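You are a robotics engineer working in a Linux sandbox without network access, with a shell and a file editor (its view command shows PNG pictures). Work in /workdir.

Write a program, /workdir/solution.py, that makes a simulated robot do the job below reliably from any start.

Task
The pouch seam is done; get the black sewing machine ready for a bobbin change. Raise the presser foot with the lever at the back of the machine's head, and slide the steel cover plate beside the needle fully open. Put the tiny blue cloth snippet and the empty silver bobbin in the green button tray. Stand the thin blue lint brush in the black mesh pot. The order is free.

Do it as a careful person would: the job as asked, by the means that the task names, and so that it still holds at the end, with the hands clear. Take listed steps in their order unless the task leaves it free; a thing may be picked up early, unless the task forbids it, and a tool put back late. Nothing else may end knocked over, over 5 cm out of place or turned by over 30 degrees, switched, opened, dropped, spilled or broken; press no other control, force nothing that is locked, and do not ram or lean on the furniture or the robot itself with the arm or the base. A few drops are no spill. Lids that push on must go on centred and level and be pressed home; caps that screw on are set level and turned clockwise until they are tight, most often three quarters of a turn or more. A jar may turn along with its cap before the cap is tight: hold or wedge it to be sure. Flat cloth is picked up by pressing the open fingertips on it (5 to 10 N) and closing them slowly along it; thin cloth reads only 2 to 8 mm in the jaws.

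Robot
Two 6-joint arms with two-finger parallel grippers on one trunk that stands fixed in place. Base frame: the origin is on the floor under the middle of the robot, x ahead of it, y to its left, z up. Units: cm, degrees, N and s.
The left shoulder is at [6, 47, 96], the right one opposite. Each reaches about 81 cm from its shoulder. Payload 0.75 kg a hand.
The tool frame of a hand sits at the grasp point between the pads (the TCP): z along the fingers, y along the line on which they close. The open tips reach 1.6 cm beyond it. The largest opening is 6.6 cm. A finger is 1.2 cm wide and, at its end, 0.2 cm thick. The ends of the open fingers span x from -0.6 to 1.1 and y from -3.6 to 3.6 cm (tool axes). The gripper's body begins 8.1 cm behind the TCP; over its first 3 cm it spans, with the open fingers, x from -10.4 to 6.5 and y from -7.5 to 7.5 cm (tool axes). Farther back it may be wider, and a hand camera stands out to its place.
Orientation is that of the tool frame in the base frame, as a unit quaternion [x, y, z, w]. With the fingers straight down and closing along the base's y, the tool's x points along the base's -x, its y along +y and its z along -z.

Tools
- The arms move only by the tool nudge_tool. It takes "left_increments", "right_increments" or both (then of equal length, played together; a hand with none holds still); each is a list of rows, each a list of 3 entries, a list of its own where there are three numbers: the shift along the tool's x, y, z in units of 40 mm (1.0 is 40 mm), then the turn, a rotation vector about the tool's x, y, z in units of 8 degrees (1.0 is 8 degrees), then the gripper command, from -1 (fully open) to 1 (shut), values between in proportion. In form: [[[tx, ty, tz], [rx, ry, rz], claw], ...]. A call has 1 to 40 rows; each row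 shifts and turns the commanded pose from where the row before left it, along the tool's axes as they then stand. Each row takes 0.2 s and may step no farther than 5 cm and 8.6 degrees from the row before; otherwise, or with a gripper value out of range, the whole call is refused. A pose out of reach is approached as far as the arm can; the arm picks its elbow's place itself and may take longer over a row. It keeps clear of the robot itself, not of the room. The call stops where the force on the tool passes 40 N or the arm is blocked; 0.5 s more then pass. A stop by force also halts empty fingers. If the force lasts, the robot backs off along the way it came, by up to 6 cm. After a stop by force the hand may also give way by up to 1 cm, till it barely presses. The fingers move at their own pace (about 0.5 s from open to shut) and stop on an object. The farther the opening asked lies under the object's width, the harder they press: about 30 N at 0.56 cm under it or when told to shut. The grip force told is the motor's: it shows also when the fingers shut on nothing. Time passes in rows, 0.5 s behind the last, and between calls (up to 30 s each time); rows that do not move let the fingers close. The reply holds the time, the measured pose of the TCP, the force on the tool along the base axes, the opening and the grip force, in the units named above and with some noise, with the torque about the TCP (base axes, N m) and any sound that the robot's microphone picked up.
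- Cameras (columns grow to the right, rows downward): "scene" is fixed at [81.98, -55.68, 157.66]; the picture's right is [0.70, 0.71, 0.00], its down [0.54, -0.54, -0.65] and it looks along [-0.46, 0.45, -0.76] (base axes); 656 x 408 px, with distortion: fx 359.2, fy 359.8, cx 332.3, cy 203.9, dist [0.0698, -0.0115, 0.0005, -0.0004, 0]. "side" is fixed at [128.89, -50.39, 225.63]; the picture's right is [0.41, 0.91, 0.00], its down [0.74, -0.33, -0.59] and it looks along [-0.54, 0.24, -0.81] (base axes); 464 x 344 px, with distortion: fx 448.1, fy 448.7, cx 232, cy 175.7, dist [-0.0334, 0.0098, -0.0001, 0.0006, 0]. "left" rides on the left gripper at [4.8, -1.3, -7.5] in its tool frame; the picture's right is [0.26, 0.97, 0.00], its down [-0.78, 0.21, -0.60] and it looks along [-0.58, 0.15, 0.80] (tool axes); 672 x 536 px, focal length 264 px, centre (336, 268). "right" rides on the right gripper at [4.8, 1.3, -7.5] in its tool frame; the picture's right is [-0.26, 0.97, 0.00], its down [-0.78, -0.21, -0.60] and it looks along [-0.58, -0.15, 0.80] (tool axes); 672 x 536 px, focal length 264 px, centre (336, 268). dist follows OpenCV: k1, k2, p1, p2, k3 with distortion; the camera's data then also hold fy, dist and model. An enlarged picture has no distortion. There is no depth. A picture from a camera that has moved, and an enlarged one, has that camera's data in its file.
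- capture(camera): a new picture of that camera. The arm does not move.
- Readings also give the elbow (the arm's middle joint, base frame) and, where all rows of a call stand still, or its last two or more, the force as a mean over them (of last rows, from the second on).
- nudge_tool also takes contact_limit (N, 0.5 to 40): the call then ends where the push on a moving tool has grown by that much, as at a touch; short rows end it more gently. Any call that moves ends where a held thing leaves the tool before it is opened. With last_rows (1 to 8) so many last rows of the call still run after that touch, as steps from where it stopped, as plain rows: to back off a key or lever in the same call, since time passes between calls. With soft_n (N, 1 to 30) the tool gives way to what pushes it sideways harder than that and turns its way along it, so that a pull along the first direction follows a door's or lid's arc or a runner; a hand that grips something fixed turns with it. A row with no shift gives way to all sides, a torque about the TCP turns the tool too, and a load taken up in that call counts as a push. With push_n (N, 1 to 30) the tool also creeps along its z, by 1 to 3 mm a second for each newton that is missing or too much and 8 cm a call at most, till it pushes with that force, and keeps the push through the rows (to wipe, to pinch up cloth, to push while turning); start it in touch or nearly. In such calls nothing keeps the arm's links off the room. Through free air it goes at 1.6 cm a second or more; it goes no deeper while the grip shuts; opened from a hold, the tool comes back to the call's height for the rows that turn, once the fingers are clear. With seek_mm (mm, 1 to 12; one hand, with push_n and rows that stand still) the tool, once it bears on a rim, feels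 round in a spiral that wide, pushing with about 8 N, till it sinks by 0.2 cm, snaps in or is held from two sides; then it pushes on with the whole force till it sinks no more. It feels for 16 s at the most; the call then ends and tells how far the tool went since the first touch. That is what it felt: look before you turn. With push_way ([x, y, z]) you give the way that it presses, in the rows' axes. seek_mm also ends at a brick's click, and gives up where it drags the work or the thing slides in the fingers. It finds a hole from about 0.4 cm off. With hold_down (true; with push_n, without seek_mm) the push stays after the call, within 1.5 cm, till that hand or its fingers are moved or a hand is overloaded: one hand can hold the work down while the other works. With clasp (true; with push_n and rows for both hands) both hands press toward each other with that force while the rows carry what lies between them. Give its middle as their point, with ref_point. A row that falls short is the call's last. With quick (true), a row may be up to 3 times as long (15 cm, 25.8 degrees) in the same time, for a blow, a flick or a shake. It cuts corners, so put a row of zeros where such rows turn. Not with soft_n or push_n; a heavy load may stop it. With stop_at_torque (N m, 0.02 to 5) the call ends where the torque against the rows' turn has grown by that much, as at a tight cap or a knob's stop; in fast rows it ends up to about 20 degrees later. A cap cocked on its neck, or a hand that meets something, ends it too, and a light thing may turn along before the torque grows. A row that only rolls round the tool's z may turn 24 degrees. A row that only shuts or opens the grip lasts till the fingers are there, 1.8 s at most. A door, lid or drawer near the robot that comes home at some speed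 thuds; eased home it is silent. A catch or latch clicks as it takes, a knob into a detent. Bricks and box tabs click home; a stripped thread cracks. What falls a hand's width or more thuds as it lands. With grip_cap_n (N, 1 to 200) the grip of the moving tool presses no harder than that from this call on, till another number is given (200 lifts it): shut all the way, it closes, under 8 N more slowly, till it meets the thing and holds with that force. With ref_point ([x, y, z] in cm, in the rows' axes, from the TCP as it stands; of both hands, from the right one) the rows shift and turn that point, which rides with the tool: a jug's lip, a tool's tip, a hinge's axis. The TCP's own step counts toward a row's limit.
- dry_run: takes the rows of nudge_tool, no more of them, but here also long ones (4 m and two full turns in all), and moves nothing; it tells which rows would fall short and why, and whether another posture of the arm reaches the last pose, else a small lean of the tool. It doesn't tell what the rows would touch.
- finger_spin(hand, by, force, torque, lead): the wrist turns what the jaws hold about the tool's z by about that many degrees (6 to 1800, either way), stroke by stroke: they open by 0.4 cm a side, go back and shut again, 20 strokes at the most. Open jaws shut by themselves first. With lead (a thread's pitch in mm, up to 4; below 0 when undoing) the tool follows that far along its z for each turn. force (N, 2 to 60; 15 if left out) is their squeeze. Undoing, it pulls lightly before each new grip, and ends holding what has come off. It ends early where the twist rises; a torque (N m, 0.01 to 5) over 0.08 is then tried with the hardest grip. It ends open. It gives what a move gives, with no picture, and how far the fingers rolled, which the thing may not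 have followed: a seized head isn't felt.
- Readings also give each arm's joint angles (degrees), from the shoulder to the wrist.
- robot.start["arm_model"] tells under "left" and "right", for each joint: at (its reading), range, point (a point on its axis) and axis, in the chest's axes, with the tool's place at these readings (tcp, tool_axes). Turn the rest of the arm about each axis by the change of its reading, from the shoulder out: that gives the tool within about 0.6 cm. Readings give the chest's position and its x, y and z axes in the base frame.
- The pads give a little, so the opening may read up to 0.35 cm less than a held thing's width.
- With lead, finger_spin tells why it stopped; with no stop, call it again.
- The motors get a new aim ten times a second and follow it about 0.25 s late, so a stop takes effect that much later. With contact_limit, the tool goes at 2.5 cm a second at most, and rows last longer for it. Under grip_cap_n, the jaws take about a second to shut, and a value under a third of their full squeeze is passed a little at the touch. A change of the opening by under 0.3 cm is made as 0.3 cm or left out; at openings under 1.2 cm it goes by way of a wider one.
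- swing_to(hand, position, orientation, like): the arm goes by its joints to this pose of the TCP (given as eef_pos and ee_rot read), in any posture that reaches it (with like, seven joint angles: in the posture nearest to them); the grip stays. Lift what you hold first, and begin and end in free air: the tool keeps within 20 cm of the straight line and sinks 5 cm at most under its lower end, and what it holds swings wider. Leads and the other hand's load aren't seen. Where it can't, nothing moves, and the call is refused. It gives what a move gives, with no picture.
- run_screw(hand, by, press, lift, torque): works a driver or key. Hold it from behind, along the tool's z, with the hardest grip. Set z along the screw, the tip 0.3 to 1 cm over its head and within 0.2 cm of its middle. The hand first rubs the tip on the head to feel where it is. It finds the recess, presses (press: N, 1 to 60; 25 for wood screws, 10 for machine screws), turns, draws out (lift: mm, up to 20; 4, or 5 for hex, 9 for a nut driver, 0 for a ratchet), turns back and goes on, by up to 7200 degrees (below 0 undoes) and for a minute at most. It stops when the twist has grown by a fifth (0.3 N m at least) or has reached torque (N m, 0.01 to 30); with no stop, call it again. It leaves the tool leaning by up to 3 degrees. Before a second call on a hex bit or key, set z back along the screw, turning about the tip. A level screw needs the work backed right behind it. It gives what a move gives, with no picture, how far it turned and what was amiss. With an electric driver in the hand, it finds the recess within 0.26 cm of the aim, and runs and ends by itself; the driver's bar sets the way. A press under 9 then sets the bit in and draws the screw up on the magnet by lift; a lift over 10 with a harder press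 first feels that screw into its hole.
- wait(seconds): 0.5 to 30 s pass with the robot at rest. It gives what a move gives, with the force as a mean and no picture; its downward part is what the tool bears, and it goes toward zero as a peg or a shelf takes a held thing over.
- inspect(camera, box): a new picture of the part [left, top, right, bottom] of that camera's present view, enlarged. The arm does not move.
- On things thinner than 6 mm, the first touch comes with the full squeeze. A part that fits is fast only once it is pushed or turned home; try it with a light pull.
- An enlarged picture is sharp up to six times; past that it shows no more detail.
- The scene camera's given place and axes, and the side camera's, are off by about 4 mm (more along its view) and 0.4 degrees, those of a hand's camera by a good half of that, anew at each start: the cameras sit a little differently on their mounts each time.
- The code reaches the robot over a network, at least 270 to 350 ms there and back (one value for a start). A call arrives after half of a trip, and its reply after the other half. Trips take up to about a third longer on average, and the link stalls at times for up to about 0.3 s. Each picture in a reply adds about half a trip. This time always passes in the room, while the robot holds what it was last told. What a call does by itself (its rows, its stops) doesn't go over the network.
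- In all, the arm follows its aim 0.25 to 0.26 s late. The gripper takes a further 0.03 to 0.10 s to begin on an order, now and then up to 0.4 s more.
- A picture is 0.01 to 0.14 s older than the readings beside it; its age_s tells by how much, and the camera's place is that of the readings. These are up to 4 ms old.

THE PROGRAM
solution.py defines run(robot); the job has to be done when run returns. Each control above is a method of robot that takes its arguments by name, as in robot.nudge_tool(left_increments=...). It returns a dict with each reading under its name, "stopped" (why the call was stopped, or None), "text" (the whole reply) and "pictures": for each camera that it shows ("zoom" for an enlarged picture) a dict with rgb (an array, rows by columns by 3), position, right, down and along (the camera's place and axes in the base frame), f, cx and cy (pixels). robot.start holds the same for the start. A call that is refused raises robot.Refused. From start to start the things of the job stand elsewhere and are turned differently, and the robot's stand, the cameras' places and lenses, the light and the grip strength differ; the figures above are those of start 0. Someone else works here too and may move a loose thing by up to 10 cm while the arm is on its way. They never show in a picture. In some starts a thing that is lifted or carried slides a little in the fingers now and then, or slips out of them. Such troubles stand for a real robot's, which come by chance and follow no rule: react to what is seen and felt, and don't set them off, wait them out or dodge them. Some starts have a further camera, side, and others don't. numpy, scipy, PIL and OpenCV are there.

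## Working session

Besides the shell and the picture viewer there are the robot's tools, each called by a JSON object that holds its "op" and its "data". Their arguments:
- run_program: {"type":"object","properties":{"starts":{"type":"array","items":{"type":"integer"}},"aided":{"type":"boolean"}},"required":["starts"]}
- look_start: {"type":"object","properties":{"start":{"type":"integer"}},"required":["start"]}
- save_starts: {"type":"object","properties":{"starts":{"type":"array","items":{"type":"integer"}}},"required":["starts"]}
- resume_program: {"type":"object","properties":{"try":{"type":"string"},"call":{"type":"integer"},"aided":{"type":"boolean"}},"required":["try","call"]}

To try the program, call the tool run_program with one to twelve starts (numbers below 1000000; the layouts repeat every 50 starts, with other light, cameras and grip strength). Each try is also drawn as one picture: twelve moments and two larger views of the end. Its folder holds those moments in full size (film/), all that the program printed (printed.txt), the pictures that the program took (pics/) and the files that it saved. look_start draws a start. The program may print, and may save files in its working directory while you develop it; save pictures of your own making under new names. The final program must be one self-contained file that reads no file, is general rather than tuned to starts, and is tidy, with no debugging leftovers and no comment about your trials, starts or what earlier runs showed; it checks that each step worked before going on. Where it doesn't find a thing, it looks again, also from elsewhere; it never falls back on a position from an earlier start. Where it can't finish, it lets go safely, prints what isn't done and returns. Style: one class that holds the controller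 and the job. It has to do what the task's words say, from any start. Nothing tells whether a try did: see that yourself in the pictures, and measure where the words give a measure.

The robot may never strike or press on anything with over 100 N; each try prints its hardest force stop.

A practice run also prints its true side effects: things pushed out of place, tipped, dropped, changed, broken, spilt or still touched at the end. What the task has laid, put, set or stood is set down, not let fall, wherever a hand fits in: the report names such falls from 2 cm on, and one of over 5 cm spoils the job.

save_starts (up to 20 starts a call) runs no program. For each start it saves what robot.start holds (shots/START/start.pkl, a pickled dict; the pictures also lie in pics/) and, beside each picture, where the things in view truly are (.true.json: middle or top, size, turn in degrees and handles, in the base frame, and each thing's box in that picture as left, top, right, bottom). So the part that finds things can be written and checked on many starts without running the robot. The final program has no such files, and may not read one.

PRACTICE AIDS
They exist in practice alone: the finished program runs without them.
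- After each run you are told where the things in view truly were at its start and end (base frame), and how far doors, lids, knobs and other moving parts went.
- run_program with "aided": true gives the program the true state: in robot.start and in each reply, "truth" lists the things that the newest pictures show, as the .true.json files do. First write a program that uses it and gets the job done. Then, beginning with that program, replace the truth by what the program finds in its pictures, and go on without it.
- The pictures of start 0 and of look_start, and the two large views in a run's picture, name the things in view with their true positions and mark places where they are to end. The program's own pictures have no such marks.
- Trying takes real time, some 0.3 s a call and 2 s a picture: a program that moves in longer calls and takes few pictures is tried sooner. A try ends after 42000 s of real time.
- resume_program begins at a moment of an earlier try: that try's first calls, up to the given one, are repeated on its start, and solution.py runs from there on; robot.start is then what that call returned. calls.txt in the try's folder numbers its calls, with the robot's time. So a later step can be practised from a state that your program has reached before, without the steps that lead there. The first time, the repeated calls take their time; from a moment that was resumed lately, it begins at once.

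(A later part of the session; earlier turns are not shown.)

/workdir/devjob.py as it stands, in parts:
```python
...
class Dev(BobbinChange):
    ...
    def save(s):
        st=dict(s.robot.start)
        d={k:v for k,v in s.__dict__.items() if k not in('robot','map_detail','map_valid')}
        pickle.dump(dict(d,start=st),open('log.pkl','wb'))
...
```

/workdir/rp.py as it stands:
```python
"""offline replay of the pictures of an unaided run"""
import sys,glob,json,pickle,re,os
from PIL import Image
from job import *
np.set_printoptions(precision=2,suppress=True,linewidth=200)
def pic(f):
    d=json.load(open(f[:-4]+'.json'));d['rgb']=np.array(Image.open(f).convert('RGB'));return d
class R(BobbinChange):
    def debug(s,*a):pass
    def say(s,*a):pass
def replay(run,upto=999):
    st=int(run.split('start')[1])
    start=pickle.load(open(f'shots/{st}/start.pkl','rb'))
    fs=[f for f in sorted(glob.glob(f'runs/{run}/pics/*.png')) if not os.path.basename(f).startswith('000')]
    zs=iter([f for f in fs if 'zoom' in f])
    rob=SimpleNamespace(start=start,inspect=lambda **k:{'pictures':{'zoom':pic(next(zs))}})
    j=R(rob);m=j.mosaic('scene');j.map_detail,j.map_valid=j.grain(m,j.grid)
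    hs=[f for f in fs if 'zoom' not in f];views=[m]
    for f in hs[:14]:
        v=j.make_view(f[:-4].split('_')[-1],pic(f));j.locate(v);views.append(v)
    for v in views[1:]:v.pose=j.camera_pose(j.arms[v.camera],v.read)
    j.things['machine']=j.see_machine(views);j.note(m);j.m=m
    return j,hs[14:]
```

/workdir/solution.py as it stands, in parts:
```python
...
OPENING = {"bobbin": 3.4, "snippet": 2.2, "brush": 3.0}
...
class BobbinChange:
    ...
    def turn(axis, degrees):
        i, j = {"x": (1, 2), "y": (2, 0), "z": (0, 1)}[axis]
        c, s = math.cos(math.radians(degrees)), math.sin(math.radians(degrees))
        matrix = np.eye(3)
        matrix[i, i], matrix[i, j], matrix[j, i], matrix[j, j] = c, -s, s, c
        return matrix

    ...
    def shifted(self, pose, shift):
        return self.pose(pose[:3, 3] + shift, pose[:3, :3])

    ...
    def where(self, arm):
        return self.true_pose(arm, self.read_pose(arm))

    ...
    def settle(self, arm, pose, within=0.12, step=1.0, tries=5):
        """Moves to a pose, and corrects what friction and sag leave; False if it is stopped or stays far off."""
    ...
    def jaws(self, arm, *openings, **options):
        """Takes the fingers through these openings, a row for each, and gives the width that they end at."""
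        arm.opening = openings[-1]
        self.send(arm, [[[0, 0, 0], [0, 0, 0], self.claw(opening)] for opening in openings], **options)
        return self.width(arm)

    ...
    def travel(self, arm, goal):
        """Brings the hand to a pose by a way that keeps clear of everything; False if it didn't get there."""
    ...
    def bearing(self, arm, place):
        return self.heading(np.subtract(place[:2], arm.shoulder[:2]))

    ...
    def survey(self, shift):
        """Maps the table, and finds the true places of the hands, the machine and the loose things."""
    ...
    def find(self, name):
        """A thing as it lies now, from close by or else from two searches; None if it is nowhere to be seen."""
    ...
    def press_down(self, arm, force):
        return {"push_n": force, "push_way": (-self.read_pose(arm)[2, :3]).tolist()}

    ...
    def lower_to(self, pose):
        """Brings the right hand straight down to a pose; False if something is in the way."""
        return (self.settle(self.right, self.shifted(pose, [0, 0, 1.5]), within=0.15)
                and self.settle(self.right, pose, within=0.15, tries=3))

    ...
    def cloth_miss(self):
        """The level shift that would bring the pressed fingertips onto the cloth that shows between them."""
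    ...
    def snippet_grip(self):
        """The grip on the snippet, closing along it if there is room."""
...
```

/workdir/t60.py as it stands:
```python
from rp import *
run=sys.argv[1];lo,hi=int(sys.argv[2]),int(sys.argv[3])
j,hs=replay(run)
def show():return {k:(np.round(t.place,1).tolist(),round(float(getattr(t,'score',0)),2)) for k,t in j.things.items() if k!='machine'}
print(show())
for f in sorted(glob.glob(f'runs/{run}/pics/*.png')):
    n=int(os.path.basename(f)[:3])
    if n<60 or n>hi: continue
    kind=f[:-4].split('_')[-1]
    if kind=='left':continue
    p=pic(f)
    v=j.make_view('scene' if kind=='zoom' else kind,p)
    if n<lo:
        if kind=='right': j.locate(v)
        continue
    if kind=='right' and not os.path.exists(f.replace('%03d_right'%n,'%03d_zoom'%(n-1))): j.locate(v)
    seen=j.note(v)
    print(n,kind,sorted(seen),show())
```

```bash
cd /workdir && python t60.py 064_start627 116 260
```

```text
{'tray': ([53.6, -9.3], 0.59), 'pot': ([49.7, -29.8], 0.66), 'brush': ([32.0, -16.0], 0.87), 'snippet': ([37.3, 0.6], 0.0), 'wound bobbin': ([34.2, -30.7], 0.91), 'bobbin': ([57.4, -27.8], 0.92)}
116 right ['tray'] {'tray': ([53.7, -9.3], 0.63), 'pot': ([49.7, -29.8], 0.66), 'brush': ([32.0, -16.0], 0.87), 'snippet': ([37.3, 0.6], 0.0), 'wound bobbin': ([34.2, -30.7], 0.91), 'bobbin': ([57.4, -27.8], 0.92)}
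120 right ['snippet', 'tray'] {'tray': ([53.6, -9.4], 0.55), 'pot': ([49.7, -29.8], 0.66), 'brush': ([32.0, -16.0], 0.87), 'snippet': ([37.3, 0.6], 0.0), 'wound bobbin': ([34.2, -30.7], 0.91), 'bobbin': ([57.4, -27.8], 0.92)}
122 zoom ['brush', 'snippet', 'tray'] {'tray': ([53.6, -9.4], 0.55), 'pot': ([49.7, -29.8], 0.66), 'brush': ([32.0, -16.0], 0.87), 'snippet': ([37.3, 0.6], 0.0), 'wound bobbin': ([34.2, -30.7], 0.91), 'bobbin': ([57.4, -27.8], 0.92)}
123 right ['snippet'] {'tray': ([53.6, -9.4], 0.55), 'pot': ([49.7, -29.8], 0.66), 'brush': ([32.0, -16.0], 0.87), 'snippet': ([37.3, 0.6], 0.0), 'wound bobbin': ([34.2, -30.7], 0.91), 'bobbin': ([57.4, -27.8], 0.92)}
125 zoom ['bobbin', 'brush', 'snippet', 'tray'] {'tray': ([53.6, -9.4], 0.55), 'pot': ([49.7, -29.8], 0.66), 'brush': ([32.0, -16.0], 0.87), 'snippet': ([37.3, 0.6], 0.0), 'wound bobbin': ([34.2, -30.7], 0.91), 'bobbin': ([30.7, 13.5], 0.63)}
126 right ['snippet'] {'tray': ([53.6, -9.4], 0.55), 'pot': ([49.7, -29.8], 0.66), 'brush': ([32.0, -16.0], 0.87), 'snippet': ([37.3, 0.6], 0.0), 'wound bobbin': ([34.2, -30.7], 0.91), 'bobbin': ([30.7, 13.5], 0.63)}
130 right ['tray'] {'tray': ([53.6, -9.3], 0.62), 'pot': ([49.7, -29.8], 0.66), 'brush': ([32.0, -16.0], 0.87), 'snippet': ([37.3, 0.6], 0.0), 'wound bobbin': ([34.2, -30.7], 0.91), 'bobbin': ([30.7, 13.5], 0.63)}
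132 right ['snippet', 'tray'] {'tray': ([53.6, -9.4], 0.55), 'pot': ([49.7, -29.8], 0.66), 'brush': ([32.0, -16.0], 0.87), 'snippet': ([37.3, 0.6], 0.0), 'wound bobbin': ([34.2, -30.7], 0.91), 'bobbin': ([30.7, 13.5], 0.63)}
134 zoom ['brush', 'snippet', 'tray'] {'tray': ([53.6, -9.4], 0.55), 'pot': ([49.7, -29.8], 0.66), 'brush': ([32.0, -16.0], 0.87), 'snippet': ([37.3, 0.6], 0.0), 'wound bobbin': ([34.2, -30.7], 0.91), 'bobbin': ([30.7, 13.5], 0.63)}
135 right ['snippet'] {'tray': ([53.6, -9.4], 0.55), 'pot': ([49.7, -29.8], 0.66), 'brush': ([32.0, -16.0], 0.87), 'snippet': ([37.3, 0.6], 0.0), 'wound bobbin': ([34.2, -30.7], 0.91), 'bobbin': ([30.7, 13.5], 0.63)}
138 zoom ['brush', 'snippet', 'tray'] {'tray': ([53.6, -9.4], 0.55), 'pot': ([49.7, -29.8], 0.66), 'brush': ([32.0, -16.0], 0.87), 'snippet': ([37.3, 0.6], 0.0), 'wound bobbin': ([34.2, -30.7], 0.91), 'bobbin': ([30.7, 13.5], 0.63)}
139 right ['snippet'] {'tray': ([53.6, -9.4], 0.55), 'pot': ([49.7, -29.8], 0.66), 'brush': ([32.0, -16.0], 0.87), 'snippet': ([37.3, 0.6], 0.0), 'wound bobbin': ([34.2, -30.7], 0.91), 'bobbin': ([30.7, 13.5], 0.63)}
145 right ['snippet'] {'tray': ([53.6, -9.4], 0.55), 'pot': ([49.7, -29.8], 0.66), 'brush': ([32.0, -16.0], 0.87), 'snippet': ([37.4, 1.0], 0.0), 'wound bobbin': ([34.2, -30.7], 0.91), 'bobbin': ([30.7, 13.5], 0.63)}
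153 zoom ['bobbin', 'pot', 'tray'] {'tray': ([53.6, -9.4], 0.55), 'pot': ([49.7, -29.8], 0.66), 'brush': ([32.0, -16.0], 0.87), 'snippet': ([37.4, 1.0], 0.0), 'wound bobbin': ([34.2, -30.7], 0.91), 'bobbin': ([57.5, -27.8], 0.91)}
154 right ['tray'] {'tray': ([53.6, -9.3], 0.47), 'pot': ([49.7, -29.8], 0.66), 'brush': ([32.0, -16.0], 0.87), 'snippet': ([37.4, 1.0], 0.0), 'wound bobbin': ([34.2, -30.7], 0.91), 'bobbin': ([57.5, -27.8], 0.91)}
156 zoom ['bobbin', 'pot', 'tray'] {'tray': ([53.6, -9.3], 0.47), 'pot': ([49.7, -29.8], 0.66), 'brush': ([32.0, -16.0], 0.87), 'snippet': ([37.4, 1.0], 0.0), 'wound bobbin': ([34.2, -30.7], 0.91), 'bobbin': ([57.5, -27.8], 0.91)}
157 right ['tray'] {'tray': ([53.6, -9.3], 0.36), 'pot': ([49.7, -29.8], 0.66), 'brush': ([32.0, -16.0], 0.87), 'snippet': ([37.4, 1.0], 0.0), 'wound bobbin': ([34.2, -30.7], 0.91), 'bobbin': ([57.5, -27.8], 0.91)}
165 right ['tray'] {'tray': ([53.6, -9.3], 0.62), 'pot': ([49.7, -29.8], 0.66), 'brush': ([32.0, -16.0], 0.87), 'snippet': ([37.4, 1.0], 0.0), 'wound bobbin': ([34.2, -30.7], 0.91), 'bobbin': ([57.5, -27.8], 0.91)}
167 right ['tray'] {'tray': ([53.6, -9.3], 0.6), 'pot': ([49.7, -29.8], 0.66), 'brush': ([32.0, -16.0], 0.87), 'snippet': ([37.4, 1.0], 0.0), 'wound bobbin': ([34.2, -30.7], 0.91), 'bobbin': ([57.5, -27.8], 0.91)}
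170 right [] {'tray': ([53.6, -9.3], 0.6), 'pot': ([49.7, -29.8], 0.66), 'brush': ([32.0, -16.0], 0.87), 'snippet': ([37.4, 1.0], 0.0), 'wound bobbin': ([34.2, -30.7], 0.91), 'bobbin': ([57.5, -27.8], 0.91)}
173 zoom [] {'tray': ([53.6, -9.3], 0.6), 'pot': ([49.7, -29.8], 0.66), 'brush': ([32.0, -16.0], 0.87), 'snippet': ([37.4, 1.0], 0.0), 'wound bobbin': ([34.2, -30.7], 0.91), 'bobbin': ([57.5, -27.8], 0.91)}
174 zoom ['bobbin', 'pot', 'tray', 'wound bobbin'] {'tray': ([53.6, -9.3], 0.6), 'pot': ([49.7, -29.8], 0.66), 'brush': ([32.0, -16.0], 0.87), 'snippet': ([37.4, 1.0], 0.0), 'wound bobbin': ([34.2, -30.7], 0.91), 'bobbin': ([57.5, -27.8], 0.91)}
175 zoom ['bobbin', 'pot', 'tray'] {'tray': ([53.6, -9.3], 0.6), 'pot': ([49.7, -29.8], 0.66), 'brush': ([32.0, -16.0], 0.87), 'snippet': ([37.4, 1.0], 0.0), 'wound bobbin': ([34.2, -30.7], 0.91), 'bobbin': ([57.5, -27.8], 0.91)}
176 zoom [] {'tray': ([53.6, -9.3], 0.6), 'pot': ([49.7, -29.8], 0.66), 'brush': ([32.0, -16.0], 0.87), 'snippet': ([37.4, 1.0], 0.0), 'wound bobbin': ([34.2, -30.7], 0.91), 'bobbin': ([57.5, -27.8], 0.91)}
177 zoom ['tray'] {'tray': ([53.6, -9.3], 0.6), 'pot': ([49.7, -29.8], 0.66), 'brush': ([32.0, -16.0], 0.87), 'snippet': ([37.4, 1.0], 0.0), 'wound bobbin': ([34.2, -30.7], 0.91), 'bobbin': ([57.5, -27.8], 0.91)}
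178 zoom [] {'tray': ([53.6, -9.3], 0.6), 'pot': ([49.7, -29.8], 0.66), 'brush': ([32.0, -16.0], 0.87), 'snippet': ([37.4, 1.0], 0.0), 'wound bobbin': ([34.2, -30.7], 0.91), 'bobbin': ([57.5, -27.8], 0.91)}
183 right ['bobbin', 'pot', 'tray'] {'tray': ([53.6, -9.3], 0.6), 'pot': ([49.8, -29.8], 0.44), 'brush': ([32.0, -16.0], 0.87), 'snippet': ([37.4, 1.0], 0.0), 'wound bobbin': ([34.2, -30.7], 0.91), 'bobbin': ([57.4, -27.8], 0.92)}
184 zoom ['bobbin', 'tray'] {'tray': ([53.6, -9.3], 0.6), 'pot': ([49.8, -29.8], 0.44), 'brush': ([32.0, -16.0], 0.87), 'snippet': ([37.4, 1.0], 0.0), 'wound bobbin': ([34.2, -30.7], 0.91), 'bobbin': ([57.4, -27.8], 0.92)}
185 right ['bobbin', 'pot', 'tray'] {'tray': ([53.6, -9.3], 0.6), 'pot': ([49.8, -29.8], 0.44), 'brush': ([32.0, -16.0], 0.87), 'snippet': ([37.4, 1.0], 0.0), 'wound bobbin': ([34.2, -30.7], 0.91), 'bobbin': ([57.4, -27.8], 0.92)}
186 zoom ['bobbin', 'tray'] {'tray': ([53.6, -9.3], 0.6), 'pot': ([49.8, -29.8], 0.44), 'brush': ([32.0, -16.0], 0.87), 'snippet': ([37.4, 1.0], 0.0), 'wound bobbin': ([34.2, -30.7], 0.91), 'bobbin': ([57.4, -27.8], 0.92)}
187 right ['bobbin', 'pot', 'tray'] {'tray': ([53.6, -9.3], 0.6), 'pot': ([49.8, -29.8], 0.43), 'brush': ([32.0, -16.0], 0.87), 'snippet': ([37.4, 1.0], 0.0), 'wound bobbin': ([34.2, -30.7], 0.91), 'bobbin': ([57.4, -27.8], 0.93)}
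193 zoom [] {'tray': ([53.6, -9.3], 0.6), 'pot': ([49.8, -29.8], 0.43), 'brush': ([32.0, -16.0], 0.87), 'snippet': ([37.4, 1.0], 0.0), 'wound bobbin': ([34.2, -30.7], 0.91), 'bobbin': ([57.4, -27.8], 0.93)}
194 zoom ['bobbin', 'pot', 'tray', 'wound bobbin'] {'tray': ([53.6, -9.3], 0.6), 'pot': ([49.8, -29.8], 0.43), 'brush': ([32.0, -16.0], 0.87), 'snippet': ([37.4, 1.0], 0.0), 'wound bobbin': ([34.2, -30.7], 0.91), 'bobbin': ([57.4, -27.8], 0.93)}
195 zoom ['bobbin', 'pot', 'tray'] {'tray': ([53.6, -9.3], 0.6), 'pot': ([49.8, -29.8], 0.43), 'brush': ([32.0, -16.0], 0.87), 'snippet': ([37.4, 1.0], 0.0), 'wound bobbin': ([34.2, -30.7], 0.91), 'bobbin': ([57.4, -27.8], 0.93)}
196 zoom [] {'tray': ([53.6, -9.3], 0.6), 'pot': ([49.8, -29.8], 0.43), 'brush': ([32.0, -16.0], 0.87), 'snippet': ([37.4, 1.0], 0.0), 'wound bobbin': ([34.2, -30.7], 0.91), 'bobbin': ([57.4, -27.8], 0.93)}
197 zoom ['tray'] {'tray': ([53.6, -9.3], 0.6), 'pot': ([49.8, -29.8], 0.43), 'brush': ([32.0, -16.0], 0.87), 'snippet': ([37.4, 1.0], 0.0), 'wound bobbin': ([34.2, -30.7], 0.91), 'bobbin': ([57.4, -27.8], 0.93)}
198 zoom [] {'tray': ([53.6, -9.3], 0.6), 'pot': ([49.8, -29.8], 0.43), 'brush': ([32.0, -16.0], 0.87), 'snippet': ([37.4, 1.0], 0.0), 'wound bobbin': ([34.2, -30.7], 0.91), 'bobbin': ([57.4, -27.8], 0.93)}
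201 right ['tray'] {'tray': ([53.6, -9.3], 0.61), 'pot': ([49.8, -29.8], 0.43), 'brush': ([32.0, -16.0], 0.87), 'snippet': ([37.4, 1.0], 0.0), 'wound bobbin': ([34.2, -30.7], 0.91), 'bobbin': ([57.4, -27.8], 0.93)}
204 right ['pot', 'tray'] {'tray': ([53.6, -9.4], 0.59), 'pot': ([49.9, -29.9], 0.39), 'brush': ([32.0, -16.0], 0.87), 'snippet': ([37.4, 1.0], 0.0), 'wound bobbin': ([34.2, -30.7], 0.91), 'bobbin': ([57.4, -27.8], 0.93)}
207 zoom [] {'tray': ([53.6, -9.4], 0.59), 'pot': ([49.9, -29.9], 0.39), 'brush': ([32.0, -16.0], 0.87), 'snippet': ([37.4, 1.0], 0.0), 'wound bobbin': ([34.2, -30.7], 0.91), 'bobbin': ([57.4, -27.8], 0.93)}
208 zoom ['bobbin', 'pot', 'tray', 'wound bobbin'] {'tray': ([53.6, -9.4], 0.59), 'pot': ([49.9, -29.9], 0.39), 'brush': ([32.0, -16.0], 0.87), 'snippet': ([37.4, 1.0], 0.0), 'wound bobbin': ([34.2, -30.7], 0.91), 'bobbin': ([57.4, -27.8], 0.93)}
209 zoom ['bobbin', 'pot', 'tray'] {'tray': ([53.6, -9.4], 0.59), 'pot': ([49.9, -29.9], 0.39), 'brush': ([32.0, -16.0], 0.87), 'snippet': ([37.4, 1.0], 0.0), 'wound bobbin': ([34.2, -30.7], 0.91), 'bobbin': ([57.4, -27.8], 0.93)}
210 zoom [] {'tray': ([53.6, -9.4], 0.59), 'pot': ([49.9, -29.9], 0.39), 'brush': ([32.0, -16.0], 0.87), 'snippet': ([37.4, 1.0], 0.0), 'wound bobbin': ([34.2, -30.7], 0.91), 'bobbin': ([57.4, -27.8], 0.93)}
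211 zoom ['tray'] {'tray': ([53.6, -9.4], 0.59), 'pot': ([49.9, -29.9], 0.39), 'brush': ([32.0, -16.0], 0.87), 'snippet': ([37.4, 1.0], 0.0), 'wound bobbin': ([34.2, -30.7], 0.91), 'bobbin': ([57.4, -27.8], 0.93)}
212 zoom [] {'tray': ([53.6, -9.4], 0.59), 'pot': ([49.9, -29.9], 0.39), 'brush': ([32.0, -16.0], 0.87), 'snippet': ([37.4, 1.0], 0.0), 'wound bobbin': ([34.2, -30.7], 0.91), 'bobbin': ([57.4, -27.8], 0.93)}
217 right ['bobbin', 'pot', 'tray'] {'tray': ([53.6, -9.4], 0.59), 'pot': ([49.8, -29.8], 0.43), 'brush': ([32.0, -16.0], 0.87), 'snippet': ([37.4, 1.0], 0.0), 'wound bobbin': ([34.2, -30.7], 0.91), 'bobbin': ([57.4, -27.8], 0.93)}
218 zoom ['bobbin', 'tray'] {'tray': ([53.6, -9.4], 0.59), 'pot': ([49.8, -29.8], 0.43), 'brush': ([32.0, -16.0], 0.87), 'snippet': ([37.4, 1.0], 0.0), 'wound bobbin': ([34.2, -30.7], 0.91), 'bobbin': ([57.4, -27.8], 0.93)}
219 right ['bobbin', 'pot', 'tray'] {'tray': ([53.6, -9.4], 0.59), 'pot': ([49.8, -29.8], 0.44), 'brush': ([32.0, -16.0], 0.87), 'snippet': ([37.4, 1.0], 0.0), 'wound bobbin': ([34.2, -30.7], 0.91), 'bobbin': ([57.4, -27.8], 0.93)}
220 zoom ['bobbin', 'tray'] {'tray': ([53.6, -9.4], 0.59), 'pot': ([49.8, -29.8], 0.44), 'brush': ([32.0, -16.0], 0.87), 'snippet': ([37.4, 1.0], 0.0), 'wound bobbin': ([34.2, -30.7], 0.91), 'bobbin': ([57.4, -27.8], 0.93)}
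221 right ['bobbin', 'pot', 'tray'] {'tray': ([53.6, -9.4], 0.59), 'pot': ([49.8, -29.8], 0.45), 'brush': ([32.0, -16.0], 0.87), 'snippet': ([37.4, 1.0], 0.0), 'wound bobbin': ([34.2, -30.7], 0.91), 'bobbin': ([57.4, -27.8], 0.93)}
227 zoom [] {'tray': ([53.6, -9.4], 0.59), 'pot': ([49.8, -29.8], 0.45), 'brush': ([32.0, -16.0], 0.87), 'snippet': ([37.4, 1.0], 0.0), 'wound bobbin': ([34.2, -30.7], 0.91), 'bobbin': ([57.4, -27.8], 0.93)}
228 zoom ['bobbin', 'pot', 'tray', 'wound bobbin'] {'tray': ([53.6, -9.4], 0.59), 'pot': ([49.8, -29.8], 0.45), 'brush': ([32.0, -16.0], 0.87), 'snippet': ([37.4, 1.0], 0.0), 'wound bobbin': ([34.2, -30.7], 0.91), 'bobbin': ([57.4, -27.8], 0.93)}
229 zoom ['bobbin', 'pot', 'tray'] {'tray': ([53.6, -9.4], 0.59), 'pot': ([49.8, -29.8], 0.45), 'brush': ([32.0, -16.0], 0.87), 'snippet': ([37.4, 1.0], 0.0), 'wound bobbin': ([34.2, -30.7], 0.91), 'bobbin': ([57.4, -27.8], 0.93)}
230 zoom [] {'tray': ([53.6, -9.4], 0.59), 'pot': ([49.8, -29.8], 0.45), 'brush': ([32.0, -16.0], 0.87), 'snippet': ([37.4, 1.0], 0.0), 'wound bobbin': ([34.2, -30.7], 0.91), 'bobbin': ([57.4, -27.8], 0.93)}
231 zoom ['tray'] {'tray': ([53.6, -9.4], 0.59), 'pot': ([49.8, -29.8], 0.45), 'brush': ([32.0, -16.0], 0.87), 'snippet': ([37.4, 1.0], 0.0), 'wound bobbin': ([34.2, -30.7], 0.91), 'bobbin': ([57.4, -27.8], 0.93)}
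232 zoom [] {'tray': ([53.6, -9.4], 0.59), 'pot': ([49.8, -29.8], 0.45), 'brush': ([32.0, -16.0], 0.87), 'snippet': ([37.4, 1.0], 0.0), 'wound bobbin': ([34.2, -30.7], 0.91), 'bobbin': ([57.4, -27.8], 0.93)}
236 right ['tray'] {'tray': ([53.6, -9.3], 0.61), 'pot': ([49.8, -29.8], 0.45), 'brush': ([32.0, -16.0], 0.87), 'snippet': ([37.4, 1.0], 0.0), 'wound bobbin': ([34.2, -30.7], 0.91), 'bobbin': ([57.4, -27.8], 0.93)}
238 right ['pot', 'tray'] {'tray': ([53.6, -9.4], 0.59), 'pot': ([49.9, -29.9], 0.39), 'brush': ([32.0, -16.0], 0.87), 'snippet': ([37.4, 1.0], 0.0), 'wound bobbin': ([34.2, -30.7], 0.91), 'bobbin': ([57.4, -27.8], 0.93)}
242 zoom [] {'tray': ([53.6, -9.4], 0.59), 'pot': ([49.9, -29.9], 0.39), 'brush': ([32.0, -16.0], 0.87), 'snippet': ([37.4, 1.0], 0.0), 'wound bobbin': ([34.2, -30.7], 0.91), 'bobbin': ([57.4, -27.8], 0.93)}
243 zoom ['bobbin', 'pot', 'tray', 'wound bobbin'] {'tray': ([53.6, -9.4], 0.59), 'pot': ([49.9, -29.9], 0.39), 'brush': ([32.0, -16.0], 0.87), 'snippet': ([37.4, 1.0], 0.0), 'wound bobbin': ([34.2, -30.7], 0.91), 'bobbin': ([57.4, -27.8], 0.93)}
244 zoom ['bobbin', 'pot', 'tray'] {'tray': ([53.6, -9.4], 0.59), 'pot': ([49.9, -29.9], 0.39), 'brush': ([32.0, -16.0], 0.87), 'snippet': ([37.4, 1.0], 0.0), 'wound bobbin': ([34.2, -30.7], 0.91), 'bobbin': ([57.4, -27.8], 0.93)}
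245 zoom [] {'tray': ([53.6, -9.4], 0.59), 'pot': ([49.9, -29.9], 0.39), 'brush': ([32.0, -16.0], 0.87), 'snippet': ([37.4, 1.0], 0.0), 'wound bobbin': ([34.2, -30.7], 0.91), 'bobbin': ([57.4, -27.8], 0.93)}
246 zoom ['tray'] {'tray': ([53.6, -9.4], 0.59), 'pot': ([49.9, -29.9], 0.39), 'brush': ([32.0, -16.0], 0.87), 'snippet': ([37.4, 1.0], 0.0), 'wound bobbin': ([34.2, -30.7], 0.91), 'bobbin': ([57.4, -27.8], 0.93)}
247 zoom [] {'tray': ([53.6, -9.4], 0.59), 'pot': ([49.9, -29.9], 0.39), 'brush': ([32.0, -16.0], 0.87), 'snippet': ([37.4, 1.0], 0.0), 'wound bobbin': ([34.2, -30.7], 0.91), 'bobbin': ([57.4, -27.8], 0.93)}
251 right ['bobbin', 'pot', 'tray'] {'tray': ([53.6, -9.4], 0.59), 'pot': ([49.8, -29.8], 0.42), 'brush': ([32.0, -16.0], 0.87), 'snippet': ([37.4, 1.0], 0.0), 'wound bobbin': ([34.2, -30.7], 0.91), 'bobbin': ([57.4, -27.8], 0.93)}
255 zoom ['bobbin', 'pot', 'tray', 'wound bobbin'] {'tray': ([53.6, -9.4], 0.59), 'pot': ([49.8, -29.8], 0.42), 'brush': ([32.0, -16.0], 0.87), 'snippet': ([37.4, 1.0], 0.0), 'wound bobbin': ([34.2, -30.7], 0.91), 'bobbin': ([57.4, -27.8], 0.93)}
256 right ['bobbin', 'pot', 'snippet', 'tray'] {'tray': ([53.5, -9.4], 0.39), 'pot': ([49.9, -29.8], 0.38), 'brush': ([32.0, -16.0], 0.87), 'snippet': ([25.0, -11.8], 0.0), 'wound bobbin': ([34.2, -30.7], 0.91), 'bobbin': ([57.4, -27.8], 0.79)}
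259 zoom ['bobbin', 'pot', 'tray', 'wound bobbin'] {'tray': ([53.5, -9.4], 0.39), 'pot': ([49.9, -29.8], 0.38), 'brush': ([32.0, -16.0], 0.87), 'snippet': ([25.0, -11.8], 0.0), 'wound bobbin': ([34.2, -30.7], 0.91), 'bobbin': ([57.4, -27.8], 0.79)}
260 right ['bobbin', 'pot', 'snippet'] {'tray': ([53.5, -9.4], 0.39), 'pot': ([49.9, -29.8], 0.42), 'brush': ([32.0, -16.0], 0.87), 'snippet': ([24.4, -11.6], 0.0), 'wound bobbin': ([34.2, -30.7], 0.91), 'bobbin': ([57.4, -27.8], 0.87)}
```

```bash
cd /workdir && cat > t61.py <<'E'
import sys
from PIL import Image, ImageDraw
items=[('064_start618',n) for n in (125,130,150,159,169,180,200,206,216)]+[('064_start632',n) for n in (166,173,179)]
W=Image.new('RGB',(4*400,3*300))
for i,(r,n) in enumerate(items):
    im=Image.open(f'runs/{r}/pics/{n}_right.png').convert('RGB').crop((180,100,460,310)).resize((400,300),Image.LANCZOS)
    ImageDraw.Draw(im).text((3,3),f'{r[-3:]}:{n}',fill='yellow');W.paste(im,(400*(i%4),300*(i//4)))
W.save('v/a.png')
E
python t61.py; sed -n 108,200p runs/064_start618/calls.txt | tr '\n' ';'
```

```text
108 255.2 s nudge_tool;109 256.8 s nudge_tool;110 258.3 s nudge_tool;111 261.3 s nudge_tool;112 261.7 s capture;113 266.0 s nudge_tool;114 266.3 s capture;115 269.7 s nudge_tool;116 270.0 s inspect;117 271.1 s capture;118 274.1 s nudge_tool;119 274.4 s inspect;120 275.5 s capture;121 278.0 s nudge_tool;122 279.0 s nudge_tool;123 280.1 s nudge_tool;124 281.1 s nudge_tool;125 282.1 s nudge_tool;126 283.4 s nudge_tool;127 285.3 s nudge_tool;128 285.6 s capture;129 287.4 s nudge_tool;130 288.7 s nudge_tool;131 290.1 s nudge_tool;132 291.1 s nudge_tool;133 292.1 s nudge_tool;134 293.4 s nudge_tool;135 294.6 s nudge_tool;136 295.7 s nudge_tool;137 297.6 s nudge_tool;138 297.9 s capture;139 299.6 s nudge_tool;140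 300.9 s nudge_tool;141 302.4 s nudge_tool;142 303.6 s nudge_tool;143 304.6 s nudge_tool;144 305.9 s nudge_tool;145 306.9 s nudge_tool;146 307.9 s nudge_tool;147 309.7 s nudge_tool;148 310.1 s capture;149 314.9 s nudge_tool;150 316.1 s nudge_tool;151 317.5 s nudge_tool;152 320.6 s nudge_tool;153 321.6 s nudge_tool;154 323.2 s nudge_tool;155 325.1 s nudge_tool;156 326.4 s nudge_tool;157 329.2 s nudge_tool;158 329.5 s capture;159 333.7 s nudge_tool;160 334.1 s capture;161 341.5 s nudge_tool;162 341.8 s inspect;163 343.0 s capture;164 345.2 s nudge_tool;165 345.5 s inspect;166 346.4 s capture;167 348.3 s nudge_tool;168 349.6 s nudge_tool;169 350.6 s nudge_tool;170 351.7 s nudge_tool;171 353.5 s nudge_tool;172 353.9 s capture;173 355.7 s nudge_tool;174 356.9 s nudge_tool;175 357.9 s nudge_tool;176 359.0 s nudge_tool;177 360.0 s nudge_tool;178 361.1 s nudge_tool;179 362.3 s nudge_tool;180 364.1 s nudge_tool;181 364.4 s capture;182 368.2 s nudge_tool;183 370.3 s nudge_tool;184 371.5 s nudge_tool;185 377.6 s nudge_tool;186 378.6 s nudge_tool;187 378.9 s inspect;188 379.9 s capture;189 382.2 s nudge_tool;190 382.5 s inspect;191 383.7 s capture;192 385.6 s nudge_tool;193 387.1 s nudge_tool;194 389.9 s nudge_tool;195 390.9 s nudge_tool;196 392.8 s nudge_tool;197 395.1 s nudge_tool;198 395.4 s capture;199 398.5 s nudge_tool;200 398.8 s capture;
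```

View /workdir/v/a.png

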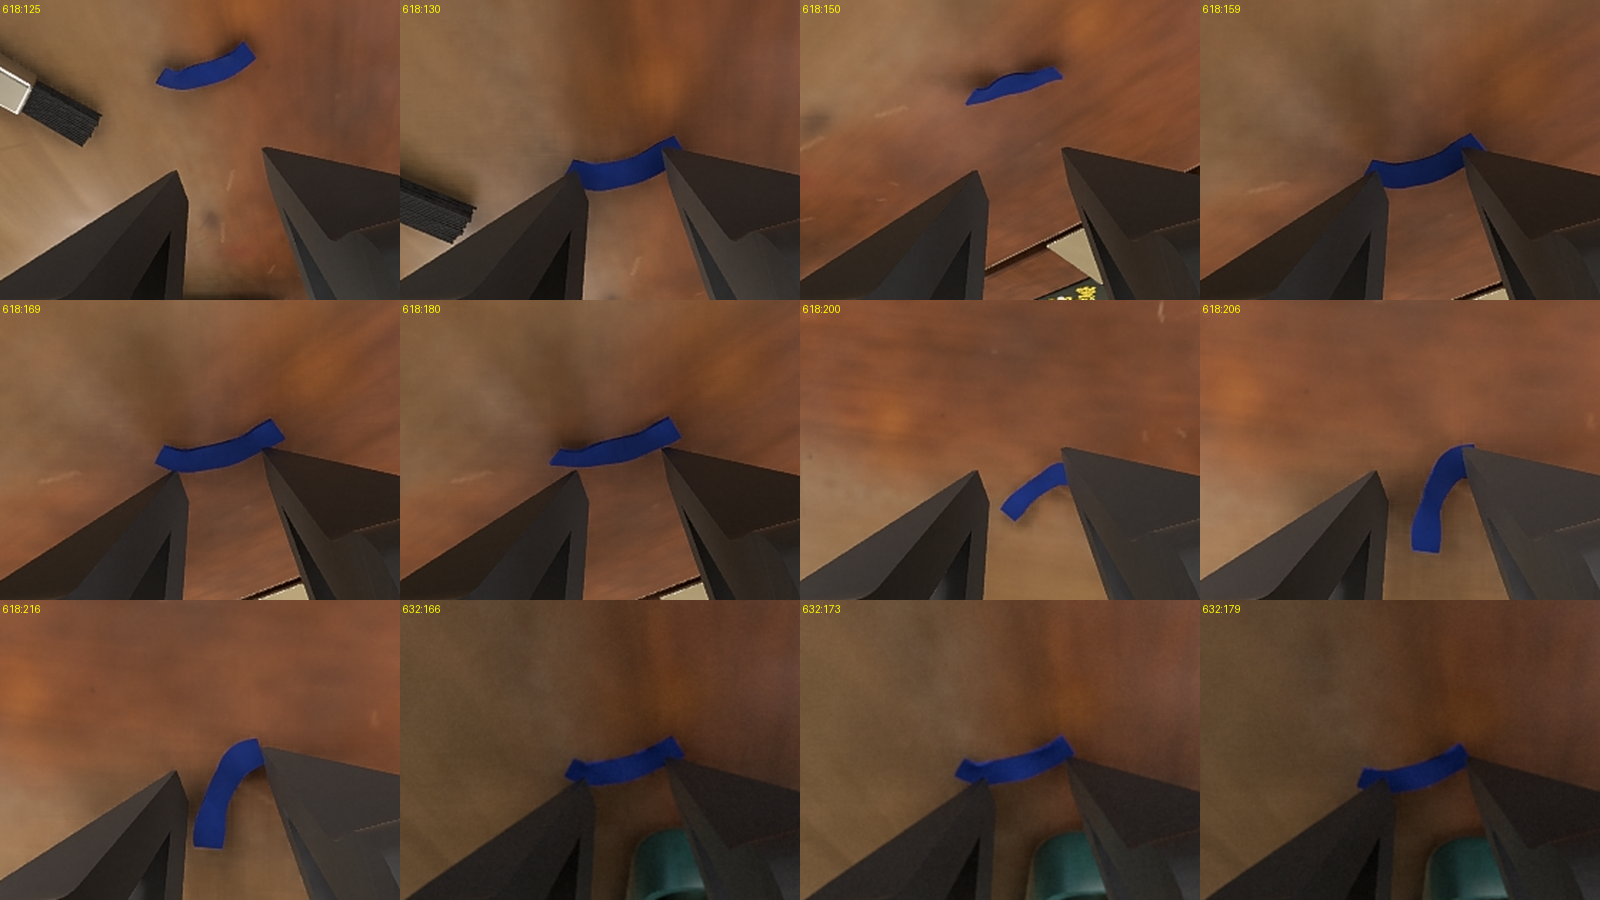

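```bash
cd /workdir
cat devsol.py; echo ------; cat devbob.py; echo ------; cat devjob.py; echo -----; cat t35.py
```

```text
import sys
sys.path.insert(0,'/workdir')
from devjob import *
def run(robot):
    j=Dev(robot)
    try:
        j.work()
    finally:
        j.save()
------
import sys
sys.path.insert(0,'/workdir')
from devjob import *
import job
def run(robot):
    j=Dev(robot)
    try:
        j.survey([0,0,0]);j.find('tray');j.find('pot')
        points = TIP + np.array(list(itertools.product((-1, 1), (-1, 1), (-0.5, 0.6))))
        for banks in (job.BOBBIN_BANKS,(17,),(-17,),(12,-12),(6,-6)):
            job.BOBBIN_BANKS=banks;j.missed.clear()
            if j.find('bobbin') is None:builtins.print('lost');break
            g=j.bobbin_grip()
            if g is None:builtins.print(banks,'no grip');continue
            t0=true(j,'empty bobbin');n=len(j.moves)
            ok=j.pick('bobbin',g,points);w=j.width(j.right)
            if ok:
                j.settle(j.right,j.shifted(g.pose,[0,0,6]),within=.8);j.shoot('right');t1=[(t['centre'],t.get('tilt')) for t in j.truth if t['name']=='empty bobbin']
                pl=j.held.origin[:2,3];j.put_back();j.things['bobbin']=SimpleNamespace(place=pl,yaw=0.0)
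            else:t1=None
            builtins.print('bank %.0f lean %.0f room %.1f'%(*np.degrees(np.arcsin(g.pose[2,[1,0]])),g.room),ok,w,t0 and t0[0][0],t1)
    finally:
        j.save()
------
import sys,pickle,time,copy
from job import *
import builtins,os
def print(*a):
    if '/runs/' in os.getcwd() or not os.getcwd().endswith('workdir'):builtins.print(*a,file=open('dbg.txt','a'))
    else:builtins.print(*a)
np.set_printoptions(precision=2,suppress=True,linewidth=200)
class Tap:
    def __init__(s,robot,j):s._r=robot;s._j=j
    def __getattr__(s,n):
        f=getattr(s._r,n)
        if n not in('capture','inspect'):return f
        def g(**k):
            r=f(**k);s._j.truth=r.get('truth');return r
        return g
class Dev(BobbinChange):
    def __init__(s,robot):
        s.log=[];s.moves=[];s.tag='';s.truth=None;super().__init__(Tap(robot,s))
    def shoot(s,camera,box=None):
        v=super().shoot(camera,box);v.tag=s.tag;v.truth=s.truth;v.held=s.held and s.held.name;v.reading={k:x for k,x in s.reading.items() if k not in('pictures','text','truth')}
        if s.tag!='tile':s.log.append(v)
        return v
    def mosaic(s,*a,**k):
        t=s.tag;s.tag='tile';v=super().mosaic(*a,**k);s.tag=t;v.tag='mosaic';v.truth=s.truth;v.held=None;v.reading={k:x for k,x in s.reading.items() if k not in('pictures','text','truth')};s.log.append(v);return v
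    def align_finely(s,*a):
        c,sh=super().align_finely(*a);s.share=sh;return c,sh
    def locate(s,v):
        t=time.time();arm=s.arms[v.camera];a=s.true_pose(arm,v.read);ok=super().locate(v);b=s.true_pose(arm,v.read)
        if not ok or (len(arm.fixes)>5 and np.linalg.norm(b[:3,3]-a[:3,3])>.25):print('  locate',v.camera,len(arm.fixes),ok,round(s.share,2),'moved',b[:3,3]-a[:3,3],round(np.degrees(Rotation.from_matrix(a[:3,:3].T@b[:3,:3]).magnitude()),2))
        return ok
    def send(s,arm,rows,**k):
        slim=lambda:{k:x for k,x in s.reading.items() if k not in('pictures','text','truth','arm_model')}
        r0=slim();ok=super().send(arm,rows,**k);s.moves.append((arm.name,rows,k,r0,slim(),s.tag))
        if not ok:print('  STOP',s.reading['stopped'][:150])
        return ok
    def say(s,arm,t=''):
        l=s.reading;h=arm.name;print(t,'t',l['clock'],'p',s.where(arm)[:3,3],'F',l[h+'_force'],'w',l[h+'_gripper_width'],l[h+'_finger_force'],'q',np.delete(np.round(l[h+'_joint angles']),2),l.get('sound',''))
    def debug(s,*a):
        print(*[np.round(x,2) if isinstance(x,(float,np.floating)) else x for x in a])
    def zoom_at(s,camera,P,z):
        v=s.plain_view(camera);u=s.project(v,np.array(P,float));size=np.array(v.rgb.shape[1::-1]);t=size/z
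        c=np.clip(u-t/2,0,size-t);return s.shoot(camera,[*c,*(c+t)])
    def save(s):
        st=dict(s.robot.start)
        d={k:v for k,v in s.__dict__.items() if k not in('robot','map_detail','map_valid')}
        pickle.dump(dict(d,start=st),open('log.pkl','wb'))
def load(run):
    d=pickle.load(open(f'/workdir/runs/{run}/log.pkl','rb'));j=Dev(SimpleNamespace(start=d['start']));j.__dict__.update(d);return j
class Resumed:
    def __init__(s,robot,start):s._r=robot;s.start=start
    def __getattr__(s,n):return getattr(s._r,n)
def resume(run,robot):
    j=load(run);j.robot=Tap(Resumed(robot,j.robot.start),j);j.reading=robot.start
    m=next(v for v in j.log if v.tag=='mosaic');j.map_detail,j.map_valid=j.grain(m,j.grid)
    j.log=[];j.moves=[];j.tray_spots=[];j.pot_filled=False;j.things={'machine':j.things['machine']};j.note(m)
    return j
def true(j,name):
    return [(t['centre'],t.get('lies_open')) for t in j.truth or [] if t['name']==name]
-----
"""Monte Carlo of plans on plausible layouts: t35 n"""
from tp import *
from multiprocessing import Pool
print=builtins.print
L=[layout(s).things for s in range(20)]
def pts(j,n,t):
    if n=='brush':return j.brush_points(j.frame(t))[:,:2],.7
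    if n=='tray':return j.carry(j.frame(t),[[x,y,0] for x in np.linspace(-4.5,4.5,7) for y in np.linspace(-4.5,4.5,7)])[:,:2],.5
    return t.place[None],{'pot':4,'snippet':-1.2}.get(n,1)
def sample(seed):
    r=np.random.default_rng(seed);j=layout(int(r.integers(20)));T=j.things;m=T['machine'].place
    T['wound bobbin']=SimpleNamespace(place=m+[r.uniform(-13,-6),r.uniform(-50,-40)],yaw=0)
    while True:
        for n in('tray','pot','bobbin','brush'):
            k=L[r.integers(20)];T[n]=SimpleNamespace(place=k[n].place+(m-k['machine'].place)*.5+r.normal(size=2)*2,yaw=r.uniform(-180,180) if n!='pot' else 0)
        N=[n for n in T if n!='machine'];P={n:pts(j,n,T[n]) for n in N}
        if all(np.linalg.norm(P[a][0][:,None]-P[b][0][None],axis=2).min()-P[a][1]-P[b][1]>3.6 for a,b in itertools.combinations(N,2)) and \
           all((np.abs(P[n][0]-m-LEAF_MIDDLE)<LEAF_HALF+[4*(n=='tray'),2*(n=='tray')]-P[n][1]+1).all() for n in('tray','pot','bobbin','brush')):break
    T['tray'].view=j.plain_view('scene');return j
def one(seed):
    j=sample(seed);T=j.things;o={'seed':seed}
    def two(f):
        for k,sp in enumerate((EASY_SPAN,STRETCHED_SPAN)):
            j.longest_span=sp;g=f()
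            if g is not None:return g,k
        return None,2
    def put(n,f):
        g,k=two(f);o[n]=(k,g and round(float(getattr(g,'room',9)),2));return g
    put('plate',lambda:j.plate_stroke(0));put('plate2',lambda:j.plate_stroke(3.3))
    for n in('tray','snippet','bobbin','pot','brush'):
        t=np.array([*T[n].place,TOP+(7 if n=='pot' else 1)]);put('look '+n,lambda:j.outlook(j.right,t,j.bearing(j.right,t)))
    put('snippet',j.snippet_grip);put('sspot',lambda:j.tray_spot('snippet'));del T['snippet']
    g=put('bobbin',j.bobbin_grip)
    if g:put('bspot',lambda:j.tray_spot('bobbin',g.pose[2,:3]));del T['bobbin']
    def br():
        h=j.standing_holds();return j.standing_grip(T['brush'],h) or j.turning_grip(h)
    g=put('brush',br);o['turn']=g is not None and g.layout is not None
    return o
def report():
    R=[eval(l) for l in open('v/mc.txt')];print(len(R))
    for k in R[0]:
        if k in('seed','turn'):continue
        X=[(r['seed'],*r[k]) for r in R if k in r]
        print(k,'none',[s for s,a,b in X if a==2],'stretched',[s for s,a,b in X if a==1],'tight',[(s,b) for s,a,b in X if a<2 and b<.3])
    print('turn',sum(r['turn'] for r in R))
if __name__=='__main__':
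    if len(sys.argv)<2:report()
    else:
        for s in range(int(sys.argv[1]),int(sys.argv[2])):print(one(s),file=open('v/mc.txt','a'))
```

```bash
cd /workdir && cat > devpress.py <<'E'
import sys
sys.path.insert(0,'/workdir')
from devjob import *
P=builtins.print
def run(robot):
    j=Dev(robot);arm=j.right
    try:
        j.survey([0,0,0]);j.find('tray')
        for k in range(3):
            if j.find('snippet') is None:break
            g=j.snippet_grip();j.missed+= [g.pose]*3;arm.opening=OPENING['snippet']
            j.travel(arm,j.shifted(g.pose,[0,0,4]));aim=g.pose
            out=j.turn('z',j.bearing(arm,aim[:3,3]))
            line='lean %.0f across.out %.2f:'%(np.degrees(np.arcsin(aim[2,0])),np.cross(aim[:3,1],[0,0,1])@out[:,0])
            for i in range(3):
                j.lower_to(aim);a=j.where(arm)
                j.jaws(arm,*[arm.opening]*5,**j.press_down(arm,5));b=j.where(arm);miss=j.cloth_miss()
                line+=' | arr %s slide %s miss %s'%((a-aim)[:3,3]@out,(b-a)[:3,3]@out,(miss@out)[:2])
                aim=j.shifted(aim,miss)
                j.settle(arm,j.shifted(b,[0,0,4]),within=.8)
            P(line)
    finally:
        j.save()
E
cp devpress.py solution.py
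```

```text
(no output)
```

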